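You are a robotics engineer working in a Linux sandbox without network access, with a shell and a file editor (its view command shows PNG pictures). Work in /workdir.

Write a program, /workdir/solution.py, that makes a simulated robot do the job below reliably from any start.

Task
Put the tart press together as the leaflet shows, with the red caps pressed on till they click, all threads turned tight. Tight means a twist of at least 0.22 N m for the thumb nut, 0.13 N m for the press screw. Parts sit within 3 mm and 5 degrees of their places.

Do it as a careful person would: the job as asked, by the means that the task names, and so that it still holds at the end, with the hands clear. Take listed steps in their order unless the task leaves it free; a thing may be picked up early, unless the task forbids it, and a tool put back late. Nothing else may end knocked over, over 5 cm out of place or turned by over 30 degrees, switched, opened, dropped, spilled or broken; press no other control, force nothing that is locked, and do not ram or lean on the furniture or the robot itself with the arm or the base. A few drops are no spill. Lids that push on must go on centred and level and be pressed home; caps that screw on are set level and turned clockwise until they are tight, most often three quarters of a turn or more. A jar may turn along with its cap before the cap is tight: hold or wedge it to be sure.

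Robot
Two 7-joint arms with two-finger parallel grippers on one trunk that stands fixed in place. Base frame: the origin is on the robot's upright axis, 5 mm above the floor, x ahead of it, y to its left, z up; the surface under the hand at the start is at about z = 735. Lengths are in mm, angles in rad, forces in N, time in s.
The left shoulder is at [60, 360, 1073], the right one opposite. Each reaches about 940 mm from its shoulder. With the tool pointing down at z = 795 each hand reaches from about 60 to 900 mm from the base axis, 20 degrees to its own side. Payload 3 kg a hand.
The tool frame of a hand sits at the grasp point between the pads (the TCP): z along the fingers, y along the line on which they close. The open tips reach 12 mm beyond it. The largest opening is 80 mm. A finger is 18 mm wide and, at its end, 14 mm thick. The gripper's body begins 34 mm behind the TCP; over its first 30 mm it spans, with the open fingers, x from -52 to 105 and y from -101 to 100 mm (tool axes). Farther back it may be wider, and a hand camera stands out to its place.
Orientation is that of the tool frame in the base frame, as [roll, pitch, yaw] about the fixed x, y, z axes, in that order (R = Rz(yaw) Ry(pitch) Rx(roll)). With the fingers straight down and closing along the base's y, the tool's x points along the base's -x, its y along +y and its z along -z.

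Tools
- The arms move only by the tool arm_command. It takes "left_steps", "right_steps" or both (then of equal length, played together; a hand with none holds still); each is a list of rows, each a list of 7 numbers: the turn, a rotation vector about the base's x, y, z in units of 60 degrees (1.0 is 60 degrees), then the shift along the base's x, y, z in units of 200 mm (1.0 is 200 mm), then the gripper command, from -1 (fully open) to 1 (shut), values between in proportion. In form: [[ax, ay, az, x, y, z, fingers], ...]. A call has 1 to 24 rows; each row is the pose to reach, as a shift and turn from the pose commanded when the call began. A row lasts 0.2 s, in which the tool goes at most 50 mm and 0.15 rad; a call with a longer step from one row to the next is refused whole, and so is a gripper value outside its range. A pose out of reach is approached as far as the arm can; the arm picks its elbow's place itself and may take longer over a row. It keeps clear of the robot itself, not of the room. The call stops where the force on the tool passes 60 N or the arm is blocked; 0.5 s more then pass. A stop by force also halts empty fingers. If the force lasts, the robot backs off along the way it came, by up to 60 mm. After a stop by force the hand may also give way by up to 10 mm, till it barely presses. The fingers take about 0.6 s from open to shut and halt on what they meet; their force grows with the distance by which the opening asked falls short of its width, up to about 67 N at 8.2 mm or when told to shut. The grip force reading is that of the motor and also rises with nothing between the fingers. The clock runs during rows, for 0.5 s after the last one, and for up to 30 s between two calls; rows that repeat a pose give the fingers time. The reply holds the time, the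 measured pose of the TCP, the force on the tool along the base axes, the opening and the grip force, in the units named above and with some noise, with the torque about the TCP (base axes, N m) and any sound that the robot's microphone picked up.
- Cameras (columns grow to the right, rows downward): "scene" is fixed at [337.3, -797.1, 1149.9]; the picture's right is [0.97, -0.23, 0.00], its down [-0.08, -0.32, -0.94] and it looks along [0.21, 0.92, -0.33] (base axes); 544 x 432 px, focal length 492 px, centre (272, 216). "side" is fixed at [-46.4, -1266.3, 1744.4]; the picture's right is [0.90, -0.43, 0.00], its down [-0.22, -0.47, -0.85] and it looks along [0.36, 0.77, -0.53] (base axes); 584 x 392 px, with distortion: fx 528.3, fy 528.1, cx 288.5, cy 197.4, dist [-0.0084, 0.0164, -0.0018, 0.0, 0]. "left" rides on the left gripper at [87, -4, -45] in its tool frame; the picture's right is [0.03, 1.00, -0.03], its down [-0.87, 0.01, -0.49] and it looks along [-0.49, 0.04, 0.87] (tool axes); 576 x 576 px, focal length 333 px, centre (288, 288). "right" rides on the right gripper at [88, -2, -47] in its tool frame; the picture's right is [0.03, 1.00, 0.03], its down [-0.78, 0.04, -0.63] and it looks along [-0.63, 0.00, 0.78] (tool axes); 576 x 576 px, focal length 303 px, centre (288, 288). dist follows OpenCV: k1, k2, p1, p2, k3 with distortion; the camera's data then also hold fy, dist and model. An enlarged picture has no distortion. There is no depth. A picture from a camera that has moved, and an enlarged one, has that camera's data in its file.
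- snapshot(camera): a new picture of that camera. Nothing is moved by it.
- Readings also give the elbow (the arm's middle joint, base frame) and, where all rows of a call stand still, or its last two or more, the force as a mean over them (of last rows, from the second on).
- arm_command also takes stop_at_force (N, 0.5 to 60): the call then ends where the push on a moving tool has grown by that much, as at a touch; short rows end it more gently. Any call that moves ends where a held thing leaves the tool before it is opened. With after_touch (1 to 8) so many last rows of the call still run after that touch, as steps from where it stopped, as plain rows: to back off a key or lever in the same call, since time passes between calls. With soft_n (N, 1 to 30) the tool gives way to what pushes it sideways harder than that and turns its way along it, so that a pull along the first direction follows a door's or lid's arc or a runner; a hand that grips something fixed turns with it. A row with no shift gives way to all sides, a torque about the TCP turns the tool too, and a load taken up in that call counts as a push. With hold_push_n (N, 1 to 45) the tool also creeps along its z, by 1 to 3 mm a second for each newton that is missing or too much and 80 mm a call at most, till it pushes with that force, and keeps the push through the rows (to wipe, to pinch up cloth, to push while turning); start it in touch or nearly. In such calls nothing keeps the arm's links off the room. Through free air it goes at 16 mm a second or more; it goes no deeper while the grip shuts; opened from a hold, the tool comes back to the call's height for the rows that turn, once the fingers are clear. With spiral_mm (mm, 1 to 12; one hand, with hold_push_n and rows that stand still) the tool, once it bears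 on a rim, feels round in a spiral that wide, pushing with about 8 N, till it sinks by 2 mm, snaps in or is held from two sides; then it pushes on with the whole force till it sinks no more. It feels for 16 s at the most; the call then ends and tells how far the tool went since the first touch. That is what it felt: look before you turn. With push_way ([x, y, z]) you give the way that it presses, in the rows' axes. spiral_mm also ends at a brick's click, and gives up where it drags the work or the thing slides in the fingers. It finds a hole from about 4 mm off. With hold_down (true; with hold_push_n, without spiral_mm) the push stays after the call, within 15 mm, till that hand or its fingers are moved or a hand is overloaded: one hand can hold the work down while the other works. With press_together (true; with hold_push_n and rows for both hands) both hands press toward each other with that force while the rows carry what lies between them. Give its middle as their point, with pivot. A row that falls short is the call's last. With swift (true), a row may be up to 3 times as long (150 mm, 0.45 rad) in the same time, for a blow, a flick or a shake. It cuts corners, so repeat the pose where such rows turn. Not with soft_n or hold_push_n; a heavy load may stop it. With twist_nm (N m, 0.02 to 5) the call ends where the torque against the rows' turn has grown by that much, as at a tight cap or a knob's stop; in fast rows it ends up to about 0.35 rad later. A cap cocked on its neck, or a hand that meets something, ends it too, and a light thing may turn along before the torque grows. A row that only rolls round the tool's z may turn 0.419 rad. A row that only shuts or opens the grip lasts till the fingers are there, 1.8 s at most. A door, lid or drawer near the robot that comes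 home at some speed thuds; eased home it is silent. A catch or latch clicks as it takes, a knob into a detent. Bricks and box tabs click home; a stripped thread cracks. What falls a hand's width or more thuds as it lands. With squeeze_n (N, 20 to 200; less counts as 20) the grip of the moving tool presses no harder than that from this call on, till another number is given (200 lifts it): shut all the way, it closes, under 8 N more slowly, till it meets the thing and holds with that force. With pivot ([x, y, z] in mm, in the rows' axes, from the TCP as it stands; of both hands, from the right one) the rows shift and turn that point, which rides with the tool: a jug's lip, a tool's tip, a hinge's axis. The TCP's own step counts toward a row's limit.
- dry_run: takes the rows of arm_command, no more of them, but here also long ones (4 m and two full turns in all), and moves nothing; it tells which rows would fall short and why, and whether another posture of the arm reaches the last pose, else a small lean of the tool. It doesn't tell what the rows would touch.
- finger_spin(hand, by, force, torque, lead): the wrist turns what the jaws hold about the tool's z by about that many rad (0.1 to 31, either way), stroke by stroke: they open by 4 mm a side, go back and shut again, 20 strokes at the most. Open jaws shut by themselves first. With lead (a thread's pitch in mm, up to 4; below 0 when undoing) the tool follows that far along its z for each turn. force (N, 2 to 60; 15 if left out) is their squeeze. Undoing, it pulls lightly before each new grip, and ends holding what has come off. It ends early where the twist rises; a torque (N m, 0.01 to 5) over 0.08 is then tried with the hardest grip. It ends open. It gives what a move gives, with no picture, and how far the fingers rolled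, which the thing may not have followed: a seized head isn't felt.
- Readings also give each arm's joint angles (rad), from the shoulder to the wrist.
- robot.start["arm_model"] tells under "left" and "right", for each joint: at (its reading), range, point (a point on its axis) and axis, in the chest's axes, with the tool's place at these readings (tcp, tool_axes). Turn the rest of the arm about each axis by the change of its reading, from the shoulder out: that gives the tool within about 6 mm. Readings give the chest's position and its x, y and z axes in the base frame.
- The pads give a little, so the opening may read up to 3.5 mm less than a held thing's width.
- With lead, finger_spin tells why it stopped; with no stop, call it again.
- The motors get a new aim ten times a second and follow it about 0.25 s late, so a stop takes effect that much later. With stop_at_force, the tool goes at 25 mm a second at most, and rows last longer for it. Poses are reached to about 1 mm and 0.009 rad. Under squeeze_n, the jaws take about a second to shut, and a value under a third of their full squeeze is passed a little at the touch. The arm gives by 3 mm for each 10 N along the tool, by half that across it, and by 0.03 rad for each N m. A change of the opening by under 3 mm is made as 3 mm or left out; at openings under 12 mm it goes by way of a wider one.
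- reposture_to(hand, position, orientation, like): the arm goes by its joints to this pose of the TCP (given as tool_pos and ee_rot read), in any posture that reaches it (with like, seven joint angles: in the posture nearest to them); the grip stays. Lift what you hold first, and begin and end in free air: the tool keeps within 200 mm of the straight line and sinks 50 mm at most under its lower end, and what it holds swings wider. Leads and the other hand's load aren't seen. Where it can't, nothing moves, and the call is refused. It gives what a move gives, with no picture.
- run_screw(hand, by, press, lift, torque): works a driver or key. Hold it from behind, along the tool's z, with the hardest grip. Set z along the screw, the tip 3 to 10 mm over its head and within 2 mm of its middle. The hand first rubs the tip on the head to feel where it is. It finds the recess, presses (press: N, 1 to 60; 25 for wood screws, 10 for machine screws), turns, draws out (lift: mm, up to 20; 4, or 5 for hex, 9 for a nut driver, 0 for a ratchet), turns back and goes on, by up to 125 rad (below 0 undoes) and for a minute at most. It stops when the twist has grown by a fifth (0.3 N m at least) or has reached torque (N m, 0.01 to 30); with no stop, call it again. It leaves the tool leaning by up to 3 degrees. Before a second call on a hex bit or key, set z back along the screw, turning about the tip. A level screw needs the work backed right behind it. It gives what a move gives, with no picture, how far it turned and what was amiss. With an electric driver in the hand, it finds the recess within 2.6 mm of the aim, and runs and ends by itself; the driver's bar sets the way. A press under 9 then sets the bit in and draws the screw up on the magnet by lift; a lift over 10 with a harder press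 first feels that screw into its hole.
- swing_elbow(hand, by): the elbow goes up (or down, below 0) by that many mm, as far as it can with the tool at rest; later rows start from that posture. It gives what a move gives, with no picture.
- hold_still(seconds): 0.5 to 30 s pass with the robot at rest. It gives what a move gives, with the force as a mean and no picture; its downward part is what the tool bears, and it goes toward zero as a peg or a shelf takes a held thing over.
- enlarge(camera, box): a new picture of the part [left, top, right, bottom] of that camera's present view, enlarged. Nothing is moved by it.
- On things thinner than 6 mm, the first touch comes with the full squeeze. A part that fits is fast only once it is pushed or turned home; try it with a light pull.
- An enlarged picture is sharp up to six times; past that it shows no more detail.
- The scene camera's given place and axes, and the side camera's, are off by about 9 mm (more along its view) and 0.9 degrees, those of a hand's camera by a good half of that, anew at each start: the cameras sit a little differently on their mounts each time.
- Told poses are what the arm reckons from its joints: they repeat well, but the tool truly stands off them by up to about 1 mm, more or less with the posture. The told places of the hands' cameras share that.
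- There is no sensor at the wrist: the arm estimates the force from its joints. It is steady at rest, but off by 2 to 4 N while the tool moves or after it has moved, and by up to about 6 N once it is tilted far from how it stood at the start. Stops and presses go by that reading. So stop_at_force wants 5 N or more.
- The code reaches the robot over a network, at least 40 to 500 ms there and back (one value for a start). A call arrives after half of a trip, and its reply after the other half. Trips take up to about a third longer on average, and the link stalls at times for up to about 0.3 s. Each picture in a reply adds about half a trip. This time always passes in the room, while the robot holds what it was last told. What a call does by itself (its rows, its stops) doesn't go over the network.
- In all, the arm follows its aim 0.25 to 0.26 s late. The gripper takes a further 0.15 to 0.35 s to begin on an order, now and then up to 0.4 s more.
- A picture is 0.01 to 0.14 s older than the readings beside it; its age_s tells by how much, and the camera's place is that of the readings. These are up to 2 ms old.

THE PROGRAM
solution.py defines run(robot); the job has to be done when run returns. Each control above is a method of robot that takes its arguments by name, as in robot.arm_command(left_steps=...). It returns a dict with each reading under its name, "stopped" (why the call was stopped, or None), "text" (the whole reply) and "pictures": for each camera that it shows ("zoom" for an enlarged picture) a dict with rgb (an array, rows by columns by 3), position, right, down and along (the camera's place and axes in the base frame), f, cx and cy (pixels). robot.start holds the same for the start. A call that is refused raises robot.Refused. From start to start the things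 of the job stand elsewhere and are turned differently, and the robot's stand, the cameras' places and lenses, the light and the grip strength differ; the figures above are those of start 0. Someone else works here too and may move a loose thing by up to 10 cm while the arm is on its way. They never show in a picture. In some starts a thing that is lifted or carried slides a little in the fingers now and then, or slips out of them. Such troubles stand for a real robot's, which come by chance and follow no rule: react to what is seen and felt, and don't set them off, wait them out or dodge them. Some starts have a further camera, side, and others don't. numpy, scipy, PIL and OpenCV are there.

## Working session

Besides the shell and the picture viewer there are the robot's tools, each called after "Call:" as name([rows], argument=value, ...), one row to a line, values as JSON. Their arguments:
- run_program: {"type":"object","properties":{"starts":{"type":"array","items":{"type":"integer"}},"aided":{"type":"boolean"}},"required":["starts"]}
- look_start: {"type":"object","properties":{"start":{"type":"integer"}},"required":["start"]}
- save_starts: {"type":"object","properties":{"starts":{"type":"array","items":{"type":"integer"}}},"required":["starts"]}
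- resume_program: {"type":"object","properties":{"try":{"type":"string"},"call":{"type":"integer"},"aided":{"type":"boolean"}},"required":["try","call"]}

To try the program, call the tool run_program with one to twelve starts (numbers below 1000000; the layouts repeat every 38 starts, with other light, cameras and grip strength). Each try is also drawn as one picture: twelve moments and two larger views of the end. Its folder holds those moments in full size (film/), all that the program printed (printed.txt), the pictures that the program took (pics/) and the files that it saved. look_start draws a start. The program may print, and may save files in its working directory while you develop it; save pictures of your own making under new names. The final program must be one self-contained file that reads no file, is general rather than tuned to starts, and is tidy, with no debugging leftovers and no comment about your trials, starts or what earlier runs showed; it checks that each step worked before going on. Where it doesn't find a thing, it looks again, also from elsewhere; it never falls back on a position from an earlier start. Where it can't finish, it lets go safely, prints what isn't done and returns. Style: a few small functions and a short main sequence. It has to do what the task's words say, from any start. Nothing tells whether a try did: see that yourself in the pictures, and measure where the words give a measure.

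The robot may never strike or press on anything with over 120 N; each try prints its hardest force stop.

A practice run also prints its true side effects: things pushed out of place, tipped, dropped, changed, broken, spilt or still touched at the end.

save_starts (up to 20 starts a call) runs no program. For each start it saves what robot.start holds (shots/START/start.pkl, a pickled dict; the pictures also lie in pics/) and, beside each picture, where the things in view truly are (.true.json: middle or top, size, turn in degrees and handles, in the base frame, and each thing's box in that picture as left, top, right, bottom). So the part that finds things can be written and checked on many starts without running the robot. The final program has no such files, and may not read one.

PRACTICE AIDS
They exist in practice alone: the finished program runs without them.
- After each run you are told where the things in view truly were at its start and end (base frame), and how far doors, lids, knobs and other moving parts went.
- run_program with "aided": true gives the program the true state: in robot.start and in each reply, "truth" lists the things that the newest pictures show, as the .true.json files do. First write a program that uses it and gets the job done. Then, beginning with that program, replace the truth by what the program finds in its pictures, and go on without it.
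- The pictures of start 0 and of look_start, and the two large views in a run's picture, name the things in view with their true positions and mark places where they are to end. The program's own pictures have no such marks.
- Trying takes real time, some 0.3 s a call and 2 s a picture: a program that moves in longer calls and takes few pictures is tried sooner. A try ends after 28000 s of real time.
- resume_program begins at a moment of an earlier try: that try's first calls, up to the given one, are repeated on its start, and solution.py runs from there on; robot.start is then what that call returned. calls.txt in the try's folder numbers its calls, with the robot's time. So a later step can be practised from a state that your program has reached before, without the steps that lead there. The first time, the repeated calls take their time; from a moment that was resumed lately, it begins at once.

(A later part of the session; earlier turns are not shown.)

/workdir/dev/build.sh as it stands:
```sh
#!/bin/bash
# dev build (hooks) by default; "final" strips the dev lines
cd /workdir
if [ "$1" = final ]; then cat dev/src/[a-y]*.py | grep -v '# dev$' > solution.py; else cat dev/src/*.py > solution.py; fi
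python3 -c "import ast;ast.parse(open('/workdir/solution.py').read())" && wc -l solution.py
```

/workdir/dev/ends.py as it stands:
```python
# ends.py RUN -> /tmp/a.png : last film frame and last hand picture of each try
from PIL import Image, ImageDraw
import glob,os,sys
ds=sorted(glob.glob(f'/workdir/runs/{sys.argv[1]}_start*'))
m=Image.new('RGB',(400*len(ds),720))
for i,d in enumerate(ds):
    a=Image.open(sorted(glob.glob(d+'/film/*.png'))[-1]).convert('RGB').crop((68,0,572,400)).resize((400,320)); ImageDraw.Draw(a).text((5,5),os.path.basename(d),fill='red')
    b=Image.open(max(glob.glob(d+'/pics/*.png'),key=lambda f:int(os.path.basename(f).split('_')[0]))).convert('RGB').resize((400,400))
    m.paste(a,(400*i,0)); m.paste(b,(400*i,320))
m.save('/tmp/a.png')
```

```bash
cd /workdir && cat dev/src/j_plan.py dev/src/g_arm.py
```

```text
# ---------------------------------------------------------------- planning

LEANS = (0, 0.2, -0.2, 0.35, -0.35, 0.5, -0.5, 0.65, -0.65)
ROUND = [yawed(angle) for angle in np.radians(range(0, 360, 5))]
STEEP = 0.45        # cosine of the hand's greatest tilt
SLACK = 9           # by so much the jaws are wider than a part as they come and go
RUN_UP = 5          # so far from a bar the fingers come down to push it
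HOPELESS = 100      # the cost of a job that has gone wrong three times
FIRST_TURN = 0.8    # by so much a part is turned into its thread before it is let go


@dataclass
class Job:
    """An arm takes hold of a part with its hand at one pose, and lets go with it at another."""
    action: str
    cost: float
    arm: Arm
    part: Thing
    width: float
    take: np.ndarray
    leave: np.ndarray
    place: np.ndarray       # the part's pose at the end


def cheapest(jobs):
    return min((job for job in jobs if job.cost < HOPELESS), key=lambda job: job.cost, default=None)


def hand_gap(pose, opening, points):
    """How far a hand stays from the points; below zero where it runs into them."""
    boxes, near = hand_boxes(opening), apply(inv(pose), points)
    near = near[(abs(near - (25, 0, -120)) < (125, 135, 165)).all(1)][:, None]
    gaps = np.maximum(boxes[:, 0] - near, near - boxes[:, 1])
    return (norm(np.maximum(gaps, 0), axis=2) + np.minimum(gaps.max(2), 0)).min(initial=30)


def tips_height(pose, opening):
    return (pose @ rise(12))[2, 3] - abs(pose[2, :2]) @ (9, opening / 2 + 15)


def room(scene, pose, balls, opening, points):
    """How far a hand and its arm stay from the points, and, but for the fingers, from table and wall."""
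    corners, high = apply(pose, HAND_CORNERS), points[points[:, 2] > balls[:, 2].min() - 90]
    return min(hand_gap(pose, opening, points), cdist(balls, high).min(initial=92) - 62,
               corners[:, 2].min() - scene.table, -apply(inv(scene.wall), corners)[:, 1].max(),
               balls[:, 2].min() - scene.table - 70, -apply(inv(scene.wall), balls)[:, 1].max() - 70)


def costs(scene, arm, poses, width, points):
    """How awkward it is to come down to each of the hand poses; infinite where it cannot be done."""
    poses, found = np.array(poses), np.full(len(poses), np.inf)
    points = points[cKDTree(poses[:, :2, 3]).query(points[:, :2])[0] < 400]
    joints, strains = arm.links.solve(poses)
    balls, parked = arm.links.balls(joints), scene.other(arm).rest[:2, 3]
    apart = np.minimum(norm(poses[:, :2, 3] - parked, axis=1), norm(balls[..., :2] - parked, axis=2).min(1) + 50)
    strains = np.max([strains, arm.links.solve(rise(120) @ poses)[1], 1 + STEEP + poses[:, 2, 2], (400 - apart) / 150], 0)
    for n, (pose, strain) in enumerate(zip(poses, strains)):
        if strain < 1 and (gap := room(scene, pose, balls[n], width + SLACK, points)) > 1.5:
            found[n] = strain ** 2 + 12 / min(gap, 15) + 0.05 * pose[0, 0] + 3 * (1 + pose[2, 2])
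    return found + 4 * sum(norm((poses - snag) / (1, 1, 1, 30), axis=(1, 2)) < 1 for snag in scene.snags) ** 3


def swept(costs, angle):
    """The costs of turning clockwise by that angle, given those of poses that go ROUND."""
    rounds = costs.reshape(-1, len(ROUND))
    return np.max([np.roll(rounds, n, 1) for n in range(int(angle / 2 / np.pi * len(ROUND)) + 1)], 0).ravel()


def grip_at(tips, lean, offset):
    """The hand's pose with its fingertips at that height; a lean above zero raises the camera."""
    height = max(tips + 5, 5 * np.cos(lean) + 9 * abs(np.sin(lean)) + 1)
    return frame((offset, 0, height), (0, lean, 0)) @ rise(7) @ DOWN


def grip_on(scene, name, lean, offset=0):
    """The hand's pose in the frame of a part that it grips."""
    return grip_at(KINDS[name].tips * scene.scale, lean, offset)


def tips_on(place, lean):
    """The hand's pose with its fingertips resting on the place."""
    return place @ pitched(lean) @ frame((-8 * np.sign(lean), 0, 12)) @ DOWN


def turns(part, count):
    """The turns about its axis that leave a part the same, and its y axis level."""
    up = part.pose[2, :3]
    if part.shape.boxes or abs(up[2]) > 0.97:
        return [yawed(angle) for angle in np.linspace(0, 2 * np.pi, 2 if part.shape.boxes else count, False)]
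    return [yawed(np.arctan2(up[1], up[0]) + half) for half in (0, np.pi)]


def takes_on(scene, part, count, leans=None, offsets=(0,)):
    """Hand poses for gripping the part, from so many sides; at its usual lean unless others are given."""
    return [part.pose @ turn @ grip_on(scene, part.name, lean, offset) for turn, lean, offset in
            product(turns(part, count), leans or [KINDS[part.name].lean], offsets)]


def any_grips(scene, part):
    """All poses of the hand on the part in the first of its turns, in lists by the part's width there."""
    shifts = product(range(-30, 31, 15) if part.shape.boxes else (0, -3, 3), (0, 3.5, 7) if part.name == "plunger" else (0,))
    yield scene.width(part), [yawed(half) @ rise(z) @ grip_on(scene, part.name, lean, x) for half, (x, z), lean in
                                   product((0, np.pi), shifts, spread(-np.pi, np.pi, 0.079))]
    if abs(part.pose[2, 2]) < 0.5:      # it lies, so its end faces can be gripped
        radius, top = part.shape.turned[0][1][-1]
        out, bottom = np.multiply((14, 57), scene.scale) if part.name == "screw" else (max(radius - 10, 0), 0)
        rim = frame((out, 0, (bottom + top) / 2), (0, np.pi / 2, 0))
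        yield top - bottom, [rim @ yawed(side) @ pitched(lean) @ rise(7) @ DOWN
                             for side, lean in product((-np.pi / 2, np.pi / 2), LEANS)]


def usable_grips(part, width, grips, poses):
    """Those grips, raised as needed, at which only the pads touch the part, and nothing the floor in any of its poses."""
    poses = [rise(-part.put(pose).cloud[:, 2].min()) @ pose for pose in poses]
    for grip in grips:
        for pose in poses:
            grip = inv(pose) @ rise(max(1.7 - tips_height(pose @ grip, width + SLACK), 0)) @ pose @ grip
        if all(hand[2, 2] < -STEEP and apply(hand, HAND_CORNERS)[:, 2].min() > 2 for hand in poses @ grip):
            x, y, z = apply(inv(grip), part.shape.cloud).T
            pinched = y * (abs(x) < 8) * (abs(z - 3) < 8.5)
            if np.ptp(pinched) > width - 4 and hand_gap(grip, width + 3, part.shape.cloud) > 0:
                yield grip


def drop(scene, name):
    """How far a part slides down its post by itself, since the post's top would meet the palm."""
    kind = KINDS[name]
    return max((POST_TOP - kind.level - kind.tips) * scene.scale - 42, 0) * (kind.seats == POSTS)


def mounting_jobs(scene, part):
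    """The ways to bring the part straight to a free seat."""
    name, width, points = part.name, scene.width(part), scene.obstacles(part)
    seats = [rise(drop(scene, name)) @ scene.seat(name, x) for x in scene.free_seats(name)]
    takes = takes_on(scene, part, len(ROUND))
    leaves = [pose for seat in seats for pose in takes_on(scene, part.put(seat), len(ROUND))]
    high = points[points[:, 2] > seats[0][2, 3] + KINDS[name].tips * scene.scale + 1]
    for arm in scene.arms:
        first = costs(scene, arm, takes, width, points)
        second = costs(scene, arm, leaves, width, high)
        if KINDS[name].lead:
            second = swept(second, FIRST_TURN)
        yield Job("mount", first.min() + second.min() + norm(arm.pose[:3, 3] - part.at) / 1000,
                  arm, part, width, takes[first.argmin()], leaves[second.argmin()],
                  seats[second.argmin() * len(seats) // len(leaves)])


def passing_grips(scene, bar):
    """A grip on each half of a bar, which leave room for each other."""
    return takes_on(scene, bar, 2, [0], [-50])


def turning_jobs(scene, bar):
    """The ways to take up a bar that lies on its back, or to push over one that stands on its edge."""
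    width, points = scene.width(bar), scene.obstacles(bar)
    if width > bar.shape.height:
        for arm, take in product(scene.arms, passing_grips(scene, bar)):
            yield Job("turn", costs(scene, arm, [take], width, points).max(), arm, bar, width, take, take, bar.pose)
    else:
        for arm, sign, side in product(scene.arms, (-1, 1), (-np.pi / 2, np.pi / 2)):
            *ends, place = (bar.pose @ frame((0, sign * y, 0)) for y in (-23, 8, 25))
            hands = ends @ rise(20) @ yawed(side) @ grip_on(scene, bar.name, 0)
            cost = costs(scene, arm, hands, 0, points).max() + 50 / gaps_at(scene, bar, [place])[0].clip(1, 50)
            yield Job("push", cost, arm, bar, 0, *hands, place)


def gaps_at(scene, part, places):
    """How far the part would stay from all else at each of the places, as seen from above."""
    tree = cKDTree(scene.obstacles(part)[:, :2])
    return np.array([tree.query(apply(place, part.shape.cloud[::3])[:, :2])[0].min() for place in places])


def handiness(scene, part, places, **how):
    """What it would cost each arm to take the part from each of the places."""
    takes = [take for place in places for take in takes_on(scene, part.put(place), 4, **how)]
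    return np.array([costs(scene, arm, takes, scene.width(part), scene.obstacles(part)).reshape(len(places), -1).min(1)
                     for arm in scene.arms])


def shifting_jobs(scene, action, part, width, grips, paths, later):
    """The jobs that lead the part along one of these paths of poses; later is what it costs to go on from there."""
    points, sides = scene.obstacles(part), turns(part, 36)
    sides = sides[:len(sides) // 2] if action == "move" else [np.eye(4)]
    takes = np.array([[part.pose @ side @ grip for side in sides] for grip in grips])
    levers = norm((takes @ rise(7))[..., :2, 3] - part.middle[:2], axis=2)
    for arm in scene.arms:
        first = costs(scene, arm, takes.reshape(-1, 4, 4), width, points).reshape(levers.shape) + np.sqrt(levers) / 4
        merit = first.min(1) + 5 * (paths[0, -1] @ grips)[:, 2, 2]
        for n in merit.argsort()[:min(8, np.isfinite(merit).sum())]:
            hands = paths @ grips[n]
            if action == "push":        # the hand follows the spot that it touches, and does not swing with the bar
                hands[:] = takes[n, 0]
                hands[..., 3] += (paths - part.pose) @ grips[n][:, 3].clip(-112, 112)
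            second = costs(scene, arm, hands.reshape(-1, 4, 4), width, points).reshape(len(paths), -1).max(1) + later
            yield Job(action, first[n].min() + second.min(), arm, part, width,
                      takes[n, first[n].argmin()], hands[second.argmin(), -1], paths[second.argmin(), -1])


def roomy_places(scene, part, tilt):
    """Poses on the table for the part at that tilt, and what it costs to go on from each."""
    cloud = apply(pitched(-tilt), part.shape.cloud)
    rest = frame((-cloud[:, 0].mean(), 0, scene.table - cloud[:, 2].min()), (0, -tilt, 0))
    places = np.array([frame((x, y, 0), (0, 0, turn)) @ rest for x, y, turn in
                       product(range(380, 741, 40), range(-400, 401, 40), np.arange(8) * np.pi / 4)])
    gaps = gaps_at(scene, part, places)
    remote = norm(places[:, :2, 3] - (480, 0), axis=1) / 200 + 100 / gaps.clip(1, 80)
    chosen = [n for n in remote.argsort() if gaps[n] > 20 and norm(places[n, :3, 3] - part.at) > 60][:200]
    leans = [tilt - 0.42] if tilt > 0.5 and part.name != "screw" else None      # as needed to stand it up
    return places[chosen], remote[chosen] + handiness(scene, part, places[chosen], leans=leans).clip(0, 8).sum(0)


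def moving_jobs(scene, part):
    """The ways to carry the part to a roomy place, and turn it toward its usual pose as far as the hand can go."""
    now, usual = np.arccos(part.pose[2, 2].clip(-1, 1)), 1.27 * (part.name == "screw")
    tipping = [tilt for tilt in (0.15, 0.3, 0.42, 1.2, 1.57, 1.7, 1.8, 1.9) if usual < tilt < now - 0.5]
    for tilt in [usual, *tipping, *[now] * bool(tipping)]:
        jobs = []
        for width, grips in any_grips(scene, part):
            if grips := list(usable_grips(part, width, grips, [part.pose @ turns(part, 1)[0], pitched(-tilt)])):
                places, later = roomy_places(scene, part, tilt)
                jobs += shifting_jobs(scene, "move", part, width, grips, places[:, None], later)
        if cheapest(jobs):
            break
    return jobs


def sliding_jobs(scene, action, part, width, takes, slides):
    """The jobs that bring a part to a handier place by one of these slides, each a shift and a turn."""
    paths = np.array([[frame(shift * share) @ part.pose @ yawed(turn * share) for share in np.linspace(0, 1, 9)]
                      for shift, turn in [(np.zeros(3), 0), *slides]])
    gaps = gaps_at(scene, part, paths.reshape(-1, 4, 4)).reshape(len(paths), -1)
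    free = gaps.min(1) >= min(gaps[0, 0] - 1, 6)
    ends = paths[free, -1]
    reach = np.array([cdist(part.put(end).cloud[:, :2], [arm.shoulder for arm in scene.arms]).min() for end in ends])
    later = np.min([*handiness(scene, part, ends), *8 + handiness(scene, part, ends, offsets=(-110, 110)),
                    20 + (reach - 750).clip(0) / 5], 0)
    later += 30 / gaps[free, -1].clip(5, 25) + norm(ends[:, :3, 3] - part.at, axis=1) / 100
    if chosen := [n for n in later.argsort()[:12] if later[n] < later[0] - 1]:
        yield from shifting_jobs(scene, action, part, width, inv(part.pose) @ takes, paths[free][chosen, ::2], later[chosen])


def pinches_on(part, width):
    """Hand poses from all sides, at which the pads get hold of some of the part and do not squeeze it out."""
    cloud, foot = part.cloud, frame((*part.middle[:2], part.cloud[:, 2].min()))
    grips = [grip_at(*how) for how in product((2, 15, 28), spread(-1, 1, 0.2), spread(-20, 20, 5))]
    for turn, grip in product(ROUND[::2], grips):
        x, y, z = apply(inv(foot @ turn @ grip), cloud).T
        inner, outer = (y[(abs(x) < size) & (abs(z - 3) < size)] for size in (6, 11))
        if len(inner) > 5 and np.ptp(outer) < np.ptp(inner) + 4:
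            take = foot @ turn @ grip @ frame((0, (inner.min() + inner.max()) / 2, 0))
            if hand_gap(take, width + 3, cloud) > 0:
                yield take


def raking_jobs(scene, part):
    """The ways to pinch a small part, and drag it nearer or to where there is more room."""
    width = min(2 * norm((part.cloud - part.middle)[:, :2], axis=1).max(), 70)
    if takes := list(pinches_on(part, width)):
        yield from sliding_jobs(scene, "drag", part, width, takes, product(circle(0, 55, 0, 24)[0], [0]))


def dragging_jobs(scene, bar):
    """The ways to drag a bar over the table by any stretch of it."""
    skew = np.arctan(np.tan(turn_of(scene.base.pose @ inv(bar.pose))[2])).clip(-0.4, 0.4)
    takes = takes_on(scene, bar, 2, LEANS, spread(-117, 117, 10) * scene.scale)
    return sliding_jobs(scene, "drag", bar, scene.width(bar), takes, product(level_shifts(90, 15), (0, skew)))


def pushing_jobs(scene, bar):
    """The ways to push a bar: at an end, at the middle of a side, or near the end of a side, which swings it round."""
    for (axis, width, end), sign in product([(0, 0, 0), (1, 60, 0), *product([1], (0, 70), (-1, 1))], (-1, 1)):
        way, aside, takes = sign * bar.pose[:3, axis], end * width * 2 / 3, []     # aside: only one finger pushes
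        for side, skew, lean in product((-1, 1), spread(-0.45, 0.45, 0.15) if end else (0,), LEANS):
            finger = 11 * np.cos(skew) + (8 if aside else 19) * abs(np.sin(skew)) if axis else 19
            start = frame(-way * (bar.shape.boxes[0][1, axis] + finger + RUN_UP) + end * 112 * bar.pose[:3, 0])
            takes.append(start @ bar.pose @ yawed(side * np.pi / 2 + skew) @ frame((0, -side * aside, 0)) @ grip_at(2, lean, 0))
        slides = [(way * far, sign * end * far / 55) for far in (range(5, 31, 5) if end else range(15, 200, 15))]
        yield from sliding_jobs(scene, "push", bar, width, takes, slides)


def next_job(scene, name):
    """Mount a part of that name if one is at hand; else bring it to hand; else clear what hems it in."""
    fallen = [part for part in scene.loose if overlap(part, scene.base) > 0.5]
    parts = fallen or [part for part in scene.loose if part.name == name]
    if not parts:
        raise Trouble(f"no {name} is to be seen")
    if job := cheapest(job for part in parts if part.name == name
                       for job in (turning_jobs if scene.is_upset(part) else mounting_jobs)(scene, part)):
        return job
    gaps = {part: min(cdist(part.cloud, wanted.cloud).min() for wanted in parts) for part in scene.loose}
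    for part in sorted((part for part in gaps if gaps[part] < 100), key=gaps.get):
        for kinds in [(moving_jobs, dragging_jobs, pushing_jobs)] if part.shape.boxes else [(moving_jobs,), (raking_jobs,)]:
            if job := cheapest(job for jobs in kinds for job in jobs(scene, part)):
                return job
    raise Trouble(f"the {name} is out of the hands' reach")


def travel(scene, arm, goal, **options):
    """Go up, across and down to the goal; a load is carried as low as leaves room. The other arm goes to rest first."""
    def ends(height):
        return [rise(max(scene.table + height - pose[2, 3], 0)) @ pose for pose in (arm.aim, goal)]

    other, points = scene.other(arm), scene.obstacles()
    if goal is not arm.rest and norm(other.pose - other.rest) > 10:
        travel(scene, other, other.rest)
    tree, lowest = cKDTree(points), 140 if arm.load or arm.links.solve(ends(230))[1].max() > 1 else 230
    for height in range(lowest, 360, 30):
        up, over = ends(height)
        joints = np.linspace(*arm.links.solve([up, over])[0], 30)
        path = arm.links.forward(joints)[0]
        if all(room(scene, pose, balls, arm.opening, points) > 20
               and (not arm.load or tree.query(apply(pose, arm.load.cloud[::3]))[0].min() > 20)
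               for pose, balls in zip(path, arm.links.balls(joints))):
            break
    note('  travel', height)  # dev
    if arm.links.solve([over])[1][0] > 2:
        raise Trouble(f"the {arm.side} arm has no clear way")
    arm.go(up)
    try:
        arm.swing(over)
    except Refusal:         # too wide a sweep for one move
        note('  in legs')  # dev
        for pose in [*path[7:-3:7], over]:
            arm.swing(pose)
    arm.go(goal, **options)


# ---------------------------------------------------------------- the arms

DOWN = pitched(np.pi)       # the tool pointing down, its camera toward -x


def downward(at, yaw=0.0):
    return frame(at, (0, 0, yaw)) @ DOWN


class Linkage:
    """An arm's kinematics, for many postures at once."""

    def __init__(self, start, side):
        model = start["arm_model"][side]
        self.chest = frame(start["chest position"], turn_of(np.transpose(start["chest axes"])))
        self.tool = frame(model["tcp"], turn_of(np.transpose(model["tool_axes"])))
        self.at, self.range, self.point, self.axis = (np.array(model[key]) for key in ("at", "range", "point", "axis"))
        self.sign = 1 if side == "left" else -1

    def forward(self, joints):
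        """The tool's poses, and a point and the axis of each joint."""
        poses, points, axes = np.tile(self.chest, (len(joints), 1, 1)), [], []
        for point, axis, angles in zip(self.point, self.axis, (joints - self.at).T):
            step = np.tile(np.eye(4), (len(joints), 1, 1))
            step[:, :3, :3] = Rotation.from_rotvec(angles[:, None] * axis).as_matrix()
            step[:, :3, 3] = point - step[:, :3, :3] @ point
            poses = poses @ step
            points.append(poses[:, :3] @ (*point, 1))
            axes.append(poses[:, :3, :3] @ axis)
        return poses @ self.tool, np.stack(points, 1), np.stack(axes, 1)

    def solve(self, poses):
        """Joints for the poses, with the elbow up and a little inward, and their strain: under 1 is workable."""
        poses, rule = np.array(poses), np.array([0, 0.3, 1, 0, 0, 0, 0])
        joints = np.tile([0, 0.3, 0, 2, 0, 0.9, -0.8], (len(poses), 1))
        for _ in range(25):
            now, points, axes = self.forward(joints)
            miss = np.c_[(poses - now)[:, :3, 3] / 300,
                         Rotation.from_matrix((poses @ inv(now))[:, :3, :3]).as_rotvec(), -joints @ rule]
            slopes = np.dstack([np.cross(axes, now[:, None, :3, 3] - points) / 300, axes, np.tile(rule, (len(poses), 1))])
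            step = np.linalg.solve(slopes @ slopes.transpose(0, 2, 1) + 1e-3 * np.eye(7), slopes @ miss[..., None])[..., 0]
            joints += np.c_[step[:, :6].clip(-0.3, 0.3), step[:, 6]]
        middle = self.range.mean(1)
        joints = (joints - middle + np.pi) % (2 * np.pi) - np.pi + middle
        spare = np.minimum(joints - self.range[:, 0], self.range[:, 1] - joints)
        spare[:, 3] = np.minimum(joints[:, 3] - 0.5, 0.1 + 5 * spare[:, 3])
        spare[:, 5] = np.minimum(2 * joints[:, 5] - 0.2, spare[:, 5])       # the wrist locks up when straight
        return joints, np.maximum((0.7 - spare.min(1)) / 0.6, norm(miss, axis=1) / 0.003)

    def balls(self, joints):
        """Middles of balls of 62 mm radius that make up wrist, forearm and elbow."""
        _, points, axes = self.forward(joints)
        wrist, elbow = points[:, 5], points[:, 3]
        return np.stack([wrist + share * (elbow - wrist) + self.sign * side * axes[:, 5]
                         for share in (0, 0.2, 0.4) for side in (-70, 30)]
                        + [elbow + side * axes[:, 3] for side in (-55, 55)], 1)


class Arm:
    def __init__(self, robot, side):
        self.robot, self.side, self.links = robot, side, Linkage(robot.start, side)
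        self.sign = self.links.sign
        self.rest, self.shoulder = downward((350, 330 * self.sign, 1100)), (60, 360 * self.sign)
        self.mount = np.eye(4)      # how the camera stands off its told place
        self.fingers, self.clicked = -1.0, False
        self.load = None            # the part that it holds, in the hand's frame
        self.read(robot.start)
        self.aim = self.pose

    def read(self, reply):
        def reading(name):
            return np.array(reply[f"{self.side}_{name}"])

        self.pose = frame(reading("tool_pos"), Rotation.from_euler("xyz", reading("ee_rot")).as_rotvec())
        self.force, self.torque = reading("contact_force"), reading("wrist_torque")
        self.opening = float(reading("gripper_width"))
        self.roll = reading("joint angles")[-1] * self.links.axis[-1] @ self.links.tool[:3, 2]
        self.joints = reading("joint angles")  # dev
        self.clicked |= any(sound in str(reply.get("heard")) for sound in ("snap", "click"))

    def call(self, control, **arguments):
        try:
            return getattr(self.robot, control)(**arguments)
        except self.robot.Refused as refusal:
            raise Refusal(f"the robot refused a move: {refusal}") from None

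    def arrive(self, reply, aim):
        """Take in a move's reply. Where the move fell short, the robot goes on from the pose it reached."""
        self.read(reply)
        miss = inv(aim) @ self.pose
        strayed = norm(miss[:3, 3]) > 3 + 0.6 * norm(self.force) or norm(turn_of(miss)) > 0.05
        if (strayed or reply['stopped']) and 'as much as was asked' not in str(reply['stopped']): note('   move', self.side, miss[:3, 3], turn_of(miss) * 1000, self.force)  # dev
        self.aim = self.pose if strayed or reply["stopped"] else aim
        if self.load and (self.opening < 4 or "left the tool" in str(reply["stopped"])):
            name, self.load = self.load.name, None
            raise Slip(f"the {name} slipped out of the fingers")

    def look(self):
        return View(self.robot.snapshot(camera=self.side)["pictures"][self.side], self)

    def move(self, *goals, opening=None, step=45, turn_step=0.13, hold=0, **options):
        """Go straight through these poses and stay for so many rows. Returns the last reply."""
        if opening is not None:
            self.fingers = float(np.clip(1 - opening / 40, -1, 1))
        poses = [self.aim]
        for start, goal in zip([self.aim, *goals], goals):
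            shift, turn = (goal - start)[:3, 3], turn_of(inv(start) @ goal)
            shares = np.linspace(0, 1, int(max(norm(shift) / step, norm(turn) / turn_step)) + 2)[1:]
            poses += [frame(shift * share) @ start @ frame(turn=turn * share) for share in shares]
        poses = poses[1:] + poses[-1:] * hold
        for first in range(0, len(poses), 22):
            leg = poses[first:first + 22]
            rows = [[*(turn_of(pose @ inv(self.aim)) * 3 / np.pi).tolist(),
                     *((pose - self.aim)[:3, 3] / 200).tolist(), self.fingers] for pose in leg]
            reply = self.call("arm_command", **{f"{self.side}_steps": rows}, **options)
            self.arrive(reply, leg[-1])
            if self.aim is not leg[-1]:
                break
        return reply

    def go(self, goal, **options):
        """A straight move through free air; back again if the hand is held up."""
        start = self.aim
        for _ in range(3):
            if self.move(goal, **options)["stopped"]:
                break
            if norm((self.pose - goal)[:3, 3]) < 4:
                return
            if norm(self.force) > 12:
                self.move(start)
                break
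            self.aim = self.pose
        raise Trouble(f"the {self.side} hand did not get where it was sent")

    def swing(self, goal):
        """A move by the joints through free air, which ends in the arm's usual posture."""
        angles = Rotation.from_matrix(goal[:3, :3]).as_euler("xyz")
        self.arrive(self.call("reposture_to", hand=self.side, position=goal[:3, 3].tolist(), orientation=angles.tolist(),
                              like=self.links.solve([goal])[0][0].tolist()), goal)
        if abs(self.joints - self.links.solve([goal])[0][0]).max() > .1: note('  posture', self.joints, self.links.solve([goal]))  # dev
        if norm((self.pose - goal)[:3, 3]) > 8:
            raise Trouble(f"the {self.side} arm did not get where it was sent")

    def feel(self, goal, force=6, step=3):
        """Go slowly toward the goal till the hand meets something. Returns whether it did."""
        start = self.aim
        touched = bool(self.move(goal, step=step, stop_at_force=force)["stopped"])
        if touched:
            way = unit((goal - start)[:3, 3])
            self.aim = frame(way * (way @ (self.pose - goal)[:3, 3])) @ goal
        return touched

    def land(self, goal, force=6, step=3):
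        """Feel toward the goal, and once more after a touch, since the force reading can mislead."""
        return self.feel(goal, force, step) and self.feel(goal, force, step)

    def grip(self, squeeze):
        self.move(opening=0, hold=7, squeeze_n=squeeze)

    def open(self, opening):
        self.load = None
        self.move(opening=opening, hold=3)

    def spin(self, angle, lead, torque):
        """Turn what is between the fingers clockwise. Returns how far they rolled, and whether they were stopped."""
        reply = self.call("finger_spin", hand=self.side, by=angle, lead=min(lead, 4), torque=torque, force=25)
        self.read(reply)
        self.aim = self.pose
        if reply['stopped']: note('  spin stop', str(reply['stopped'])[:90])  # dev
        return reply["fingers rolled"], bool(reply["stopped"])

    def twist(self, torque, width):
        """Grip what is between the fingers and try it slowly clockwise. Returns whether it withstands the torque."""
        self.grip(4000 * torque / width)
        before = self.torque[2]
        stopped = self.move(self.aim @ yawed(0.32), turn_step=0.015, twist_nm=torque)["stopped"]
        return self.opening > width - 6 and (bool(stopped) or self.torque[2] - max(before, 0) > torque)
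```

```bash
cd /workdir; wc -l /tmp/b0.txt /tmp/b1.txt; cat /tmp/b0.txt /tmp/b1.txt | grep -v 'missing \[\] bad \[\]' | cut -c1-250; sleep 420; wc -l /tmp/b0.txt /tmp/b1.txt
```

```text
  33 /tmp/b0.txt
  33 /tmp/b1.txt
  66 total
  35 /tmp/b0.txt
  34 /tmp/b1.txt
  69 total
```

```bash
cd /workdir && cat /tmp/b0.txt /tmp/b1.txt | grep -v 'missing \[\] bad \[\]' | cut -c1-250; cat /tmp/b0.txt /tmp/b1.txt | sed -E 's/^[0-9]+_start([0-9]+).*screw (\[[^]]*\]) ([0-9.]+) block (\[.*\]) missing.*/\1 \3/' | sort -k2 -n | head -6; grep -h -E 'start(28|104) ' /tmp/b0.txt /tmp/b1.txt; export OMP_NUM_THREADS=1; (python3 dev/tplan.py dev/sc/28.pkl &  python3 dev/tplan.py dev/sc/104.pkl; wait)
```

```text
104 0.76
28 0.85
46 1.41
2 1.57
55 1.58
15 1.60
050_start28 leaf [884.  47.] r197 1.23/0.00 min 0.85 screw [ 787. -293.] 0.85 block [[746.0, -245.0]] missing [] bad []
055_start104 leaf [884.  46.] r195 1.04/0.61 min 0.76 screw [ 787. -293.] 0.76 block [[745.0, -245.0]] missing [] bad []
dev/sc/28.pkl: tin:move169(0.2,c6) sle:move445(0.2,c6) ram:drag62(84,0.2,c8) cap:move267(0.4,c10) cap:move502(0.4,c6) bri:drag47(93,0.2,c8) 96s
dev/sc/104.pkl: tin:move170(0.2,c6) sle:move444(0.2,c6) ram:drag62(84,0.2,c8) cap:move266(0.4,c10) cap:move501(0.4,c6) bri:drag47(84,0.2,c8) 97s
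```

```bash
cd /workdir && dev/build.sh final && cp solution.py dev/final_057.py && cp -r dev/src dev/src_057 && grep -n -E 'note\(|show\(|DEV|keep\(|open\(.*"|pickle' solution.py | head; python3 -m pyflakes solution.py 2>/dev/null | head; sed -n 1,30p solution.py
```

```text
1745 solution.py
"""Put the tart press together.

The hand cameras are calibrated on the finger pads and the press base, and every part is found by
fitting its edge model. Each part is looked at again before it is gripped, measured in the
fingers, set in by touch and checked in its seat. Lengths are in mm, poses are 4 x 4 matrices.
"""
from collections import Counter
from contextlib import suppress
from copy import copy
from dataclasses import dataclass
from itertools import product
from types import SimpleNamespace

import cv2
import numpy as np
from numpy.linalg import inv, norm
from scipy import ndimage
from scipy.spatial import ConvexHull, cKDTree
from scipy.spatial.distance import cdist
from scipy.spatial.transform import Rotation


class Trouble(Exception):
    """A step did not work."""


class Slip(Trouble):
    """A part has left the fingers."""
```

Call:
run_program(starts=[142,150,140,119,122])

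```text
start 142: the program ran to its end; ended at 2523 s after 1241 calls; force stops 0; side effects: none; picture: runs/059_start142/film.png
truly, at the start (base frame, mm): press die middle [612.0, -242.0, 752.0], turned 36.0 degrees; fluted tart tin middle [710.0, -53.0, 752.0], turned 175.0 degrees; press plunger middle [509.0, 98.0, 771.0], turned -97.0 degrees; stop sleeve middle [541.0, -100.0, 764.0], turned -4.0 degrees; guide bush middle [576.0, -171.0, 753.0], turned -128.0 degrees; press die middle [812.0, 335.0, 752.0], turned 33.0 degrees; fluted tart tin middle [395.0, 169.0, 752.0], turned 71.0 degrees; press plunger middle [758.0, 204.0, 771.0], turned 21.0 degrees; stop sleeve middle [852.0, -169.0, 764.0], turned 162.0 degrees; guide bush middle [693.0, -146.0, 753.0], turned 167.0 degrees; ram bar middle [691.0, 113.0, 749.0], turned -84.0 degrees; thrust pad middle [643.0, -177.0, 752.0], turned -78.0 degrees; press bridge middle [807.0, 16.0, 751.0], turned 99.0 degrees; plunger cap middle [896.0, -219.0, 752.0], turned -119.0 degrees; thumb nut middle [461.0, -59.0, 751.0], turned -10.0 degrees; plunger cap middle [661.0, -123.0, 752.0], turned 69.0 degrees
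truly, at the end (base frame, mm): press die middle [624.0, -24.0, 771.0], turned 101.0 degrees; fluted tart tin middle [615.0, 67.0, 776.0], turned -90.0 degrees; press plunger middle [615.0, 66.0, 798.0], turned -151.0 degrees; stop sleeve middle [629.0, -77.0, 783.0], turned -3.0 degrees; guide bush middle [629.0, -77.0, 815.0], turned -157.0 degrees; press die middle [615.0, 67.0, 771.0], turned -22.0 degrees; fluted tart tin middle [624.0, -24.0, 776.0], turned 136.0 degrees; press plunger middle [624.0, -23.0, 798.0], turned 85.0 degrees; stop sleeve middle [610.0, 120.0, 783.0], turned 161.0 degrees; guide bush middle [609.0, 120.0, 815.0], turned 48.0 degrees; ram bar middle [619.0, 22.0, 810.0], turned 95.0 degrees; thrust pad middle [619.0, 22.0, 817.0], turned -85.0 degrees; press bridge middle [619.0, 22.0, 864.0], turned 95.0 degrees; plunger cap middle [624.0, -23.0, 825.0], turned 122.0 degrees; thumb nut middle [610.0, 120.0, 875.0], turned -49.0 degrees; plunger cap middle [615.0, 66.0, 825.0], turned -81.0 degrees
Looking again: the pad does not go in.
Looking again: the pad is not home.
Looking again: the pad is not in its place.
The tart press is put together.

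start 150: the program ran to its end; ended at 2378 s after 977 calls; force stops 0; side effects: none; picture: runs/059_start150/film.png
truly, at the start (base frame, mm): press die middle [610.0, -273.0, 757.0], turned 31.0 degrees; fluted tart tin middle [831.0, 143.0, 757.0], turned 174.0 degrees; press plunger middle [606.0, 377.0, 777.0], turned -134.0 degrees; stop sleeve middle [728.0, -204.0, 770.0], turned 26.0 degrees; guide bush middle [537.0, 261.0, 758.0], turned 52.0 degrees; press die middle [535.0, -8.0, 757.0], turned 128.0 degrees; fluted tart tin middle [828.0, -284.0, 757.0], turned 3.0 degrees; press plunger middle [702.0, -258.0, 777.0], turned -46.0 degrees; stop sleeve middle [709.0, 161.0, 770.0], turned 1.0 degrees; guide bush middle [521.0, -283.0, 758.0], turned 160.0 degrees; ram bar middle [740.0, -28.0, 754.0], turned -91.0 degrees; thrust pad middle [476.0, -286.0, 757.0], turned -10.0 degrees; press bridge middle [810.0, -85.0, 756.0], turned -107.0 degrees; plunger cap middle [719.0, 364.0, 757.0], turned 14.0 degrees; thumb nut middle [467.0, -55.0, 756.0], turned 34.0 degrees; plunger cap middle [793.0, -346.0, 757.0], turned -104.0 degrees
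truly, at the end (base frame, mm): press die middle [628.0, -103.0, 777.0], turned 88.0 degrees; fluted tart tin middle [632.0, -8.0, 782.0], turned 137.0 degrees; press plunger middle [633.0, -9.0, 805.0], turned 163.0 degrees; stop sleeve middle [624.0, -159.0, 789.0], turned 28.0 degrees; guide bush middle [635.0, 47.0, 823.0], turned 51.0 degrees; press die middle [632.0, -9.0, 777.0], turned 66.0 degrees; fluted tart tin middle [627.0, -103.0, 782.0], turned 55.0 degrees; press plunger middle [628.0, -103.0, 805.0], turned -4.0 degrees; stop sleeve middle [636.0, 47.0, 789.0], turned 2.0 degrees; guide bush middle [624.0, -159.0, 823.0], turned 163.0 degrees; ram bar middle [630.0, -56.0, 818.0], turned 87.0 degrees; thrust pad middle [629.0, -56.0, 824.0], turned 36.0 degrees; press bridge middle [630.0, -57.0, 874.0], turned -93.0 degrees; plunger cap middle [633.0, -9.0, 833.0], turned -109.0 degrees; thumb nut middle [624.0, -159.0, 886.0], turned 8.0 degrees; plunger cap middle [628.0, -103.0, 833.0], turned -52.0 degrees
Looking again: something is in the way of the die.
The tart press is put together.

start 140: the program ran to its end; ended at 2358 s after 964 calls; force stops 0; side effects: none; picture: runs/059_start140/film.png
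truly, at the start (base frame, mm): press die middle [847.0, -418.0, 756.0], turned -97.0 degrees; fluted tart tin middle [828.0, -339.0, 755.0], turned 74.0 degrees; press plunger middle [645.0, 338.0, 775.0], turned 45.0 degrees; stop sleeve middle [660.0, -264.0, 768.0], turned 152.0 degrees; guide bush middle [577.0, -264.0, 757.0], turned -68.0 degrees; press die middle [592.0, 60.0, 756.0], turned -54.0 degrees; fluted tart tin middle [750.0, 306.0, 755.0], turned 18.0 degrees; press plunger middle [702.0, -289.0, 775.0], turned 54.0 degrees; stop sleeve middle [498.0, 196.0, 768.0], turned 49.0 degrees; guide bush middle [604.0, 199.0, 757.0], turned -34.0 degrees; ram bar middle [825.0, 81.0, 752.0], turned -104.0 degrees; thrust pad middle [605.0, -12.0, 755.0], turned 163.0 degrees; press bridge middle [879.0, -48.0, 754.0], turned -94.0 degrees; plunger cap middle [946.0, 320.0, 755.0], turned -89.0 degrees; thumb nut middle [538.0, 34.0, 754.0], turned 64.0 degrees; plunger cap middle [539.0, -46.0, 755.0], turned -148.0 degrees
truly, at the end (base frame, mm): press die middle [688.0, 42.0, 775.0], turned 152.0 degrees; fluted tart tin middle [679.0, -51.0, 780.0], turned 128.0 degrees; press plunger middle [679.0, -50.0, 803.0], turned 99.0 degrees; stop sleeve middle [673.0, -105.0, 787.0], turned 146.0 degrees; guide bush middle [694.0, 96.0, 820.0], turned -71.0 degrees; press die middle [678.0, -51.0, 775.0], turned 10.0 degrees; fluted tart tin middle [688.0, 42.0, 780.0], turned -53.0 degrees; press plunger middle [688.0, 42.0, 803.0], turned -11.0 degrees; stop sleeve middle [694.0, 96.0, 787.0], turned 43.0 degrees; guide bush middle [673.0, -105.0, 820.0], turned -36.0 degrees; ram bar middle [683.0, -5.0, 815.0], turned -96.0 degrees; thrust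 pad middle [683.0, -5.0, 821.0], turned -143.0 degrees; press bridge middle [684.0, -5.0, 869.0], turned -96.0 degrees; plunger cap middle [688.0, 42.0, 829.0], turned 20.0 degrees; thumb nut middle [673.0, -105.0, 881.0], turned 20.0 degrees; plunger cap middle [679.0, -50.0, 829.0], turned -98.0 degrees
Looking again: the nut slipped out of the fingers.
The tart press is put together.

start 119: the program ran to its end; ended at 2650 s after 1121 calls; force stops 0; side effects: none; picture: runs/059_start119/film.png
truly, at the start (base frame, mm): press die middle [616.0, 400.0, 742.0], turned -177.0 degrees; fluted tart tin middle [546.0, -107.0, 741.0], turned 159.0 degrees; press plunger middle [520.0, -407.0, 760.0], turned 123.0 degrees; stop sleeve middle [660.0, 220.0, 754.0], turned -68.0 degrees; guide bush middle [678.0, -160.0, 743.0], turned 29.0 degrees; press die middle [543.0, 269.0, 742.0], turned 21.0 degrees; fluted tart tin middle [548.0, -26.0, 741.0], turned 135.0 degrees; press plunger middle [838.0, -208.0, 760.0], turned -172.0 degrees; stop sleeve middle [889.0, 374.0, 754.0], turned -140.0 degrees; guide bush middle [456.0, 54.0, 743.0], turned -25.0 degrees; ram bar middle [795.0, 154.0, 739.0], turned -75.0 degrees; thrust pad middle [419.0, 184.0, 741.0], turned 0.0 degrees; press bridge middle [714.0, -5.0, 741.0], turned 92.0 degrees; plunger cap middle [414.0, -298.0, 741.0], turned -46.0 degrees; thumb nut middle [691.0, 159.0, 741.0], turned -57.0 degrees; plunger cap middle [638.0, -209.0, 741.0], turned 6.0 degrees
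truly, at the end (base frame, mm): press die middle [621.0, 57.0, 760.0], turned 128.0 degrees; fluted tart tin middle [626.0, -31.0, 766.0], turned -152.0 degrees; press plunger middle [621.0, 57.0, 787.0], turned 67.0 degrees; stop sleeve middle [630.0, -84.0, 772.0], turned -73.0 degrees; guide bush middle [617.0, 110.0, 804.0], turned -48.0 degrees; press die middle [626.0, -32.0, 760.0], turned 86.0 degrees; fluted tart tin middle [620.0, 57.0, 766.0], turned 78.0 degrees; press plunger middle [627.0, -31.0, 787.0], turned -108.0 degrees; stop sleeve middle [617.0, 110.0, 772.0], turned 81.0 degrees; guide bush middle [630.0, -84.0, 804.0], turned -21.0 degrees; ram bar middle [624.0, 13.0, 799.0], turned 94.0 degrees; thrust pad middle [623.0, 14.0, 805.0], turned -51.0 degrees; press bridge middle [623.0, 14.0, 852.0], turned 94.0 degrees; plunger cap middle [621.0, 57.0, 814.0], turned -153.0 degrees; thumb nut middle [617.0, 110.0, 863.0], turned -157.0 degrees; plunger cap middle [627.0, -31.0, 813.0], turned 100.0 degrees
Looking again: the sleeve is not between the fingers.
Looking again: the sleeve does not go in.
The tart press is put together.

start 122: the program ran to its end; ended at 2394 s after 967 calls; force stops 0; side effects: none; picture: runs/059_start122/film.png
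truly, at the start (base frame, mm): press die middle [546.0, -96.0, 748.0], turned 53.0 degrees; fluted tart tin middle [650.0, -321.0, 747.0], turned -158.0 degrees; press plunger middle [776.0, -310.0, 767.0], turned 145.0 degrees; stop sleeve middle [509.0, 90.0, 760.0], turned 113.0 degrees; guide bush middle [451.0, -52.0, 749.0], turned 138.0 degrees; press die middle [544.0, -266.0, 748.0], turned 111.0 degrees; fluted tart tin middle [624.0, 252.0, 747.0], turned -110.0 degrees; press plunger middle [871.0, -324.0, 767.0], turned 127.0 degrees; stop sleeve middle [941.0, 212.0, 760.0], turned 40.0 degrees; guide bush middle [502.0, -450.0, 749.0], turned -64.0 degrees; ram bar middle [769.0, -65.0, 745.0], turned -91.0 degrees; thrust pad middle [851.0, 196.0, 748.0], turned 102.0 degrees; press bridge middle [840.0, -87.0, 747.0], turned 83.0 degrees; plunger cap middle [784.0, 179.0, 747.0], turned 168.0 degrees; thumb nut middle [665.0, -241.0, 747.0], turned 1.0 degrees; plunger cap middle [820.0, -421.0, 747.0], turned -150.0 degrees
truly, at the end (base frame, mm): press die middle [670.0, -105.0, 767.0], turned 107.0 degrees; fluted tart tin middle [670.0, -104.0, 772.0], turned -104.0 degrees; press plunger middle [671.0, -105.0, 795.0], turned -161.0 degrees; stop sleeve middle [686.0, 41.0, 779.0], turned 105.0 degrees; guide bush middle [665.0, -158.0, 812.0], turned 137.0 degrees; press die middle [680.0, -13.0, 767.0], turned 44.0 degrees; fluted tart tin middle [680.0, -13.0, 772.0], turned -169.0 degrees; press plunger middle [680.0, -13.0, 795.0], turned 15.0 degrees; stop sleeve middle [665.0, -159.0, 779.0], turned 174.0 degrees; guide bush middle [685.0, 41.0, 812.0], turned -54.0 degrees; ram bar middle [675.0, -59.0, 807.0], turned 84.0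 degrees; thrust pad middle [675.0, -59.0, 813.0], turned 61.0 degrees; press bridge middle [675.0, -58.0, 861.0], turned 84.0 degrees; plunger cap middle [671.0, -105.0, 821.0], turned -143.0 degrees; thumb nut middle [685.0, 41.0, 873.0], turned -72.0 degrees; plunger cap middle [680.0, -13.0, 821.0], turned 149.0 degrees
Looking again: the fingers missed the nut.
The tart press is put together.
```

```bash
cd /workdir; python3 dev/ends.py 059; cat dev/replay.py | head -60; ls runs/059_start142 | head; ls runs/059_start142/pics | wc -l
```

```text
# rebuild the scene of a final-build run from its pictures; then redo the inspections (groups of close views)
exec(open('/workdir/dev/off.py').read())
import json,os
def note(*a): pass
run,st,name=sys.argv[1:4]
start=pickle.load(open(f'/workdir/shots/{st}/start.pkl','rb')); robot=types.SimpleNamespace(start=start)
fs=iter([f for f in sorted(glob.glob(f'runs/{run}/pics/*.json'),key=lambda f:int(os.path.basename(f).split('_')[0])) if not os.path.basename(f).startswith('000')])
arms={s:Arm(robot,s) for s in('left','right')}; off={s:inv(View(start['pictures'][s],a).told)@a.pose for s,a in arms.items()}
def look(_=None):
    f=next(fs); n,side=os.path.basename(f)[:-5].split('_'); a=arms[side]
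    pic=json.load(open(f)); pic['rgb']=cv2.imread(f[:-4]+'png')[...,::-1].copy()
    v=View(pic,a); v.hand=v.told@off[side]; v.rgb=pic['rgb']; v.tag=int(n); return v
Arm.look=look; Arm.swing=Arm.open=lambda *a:None
calls.txt
film
film.png
pics
printed.txt
solution.py
416
```

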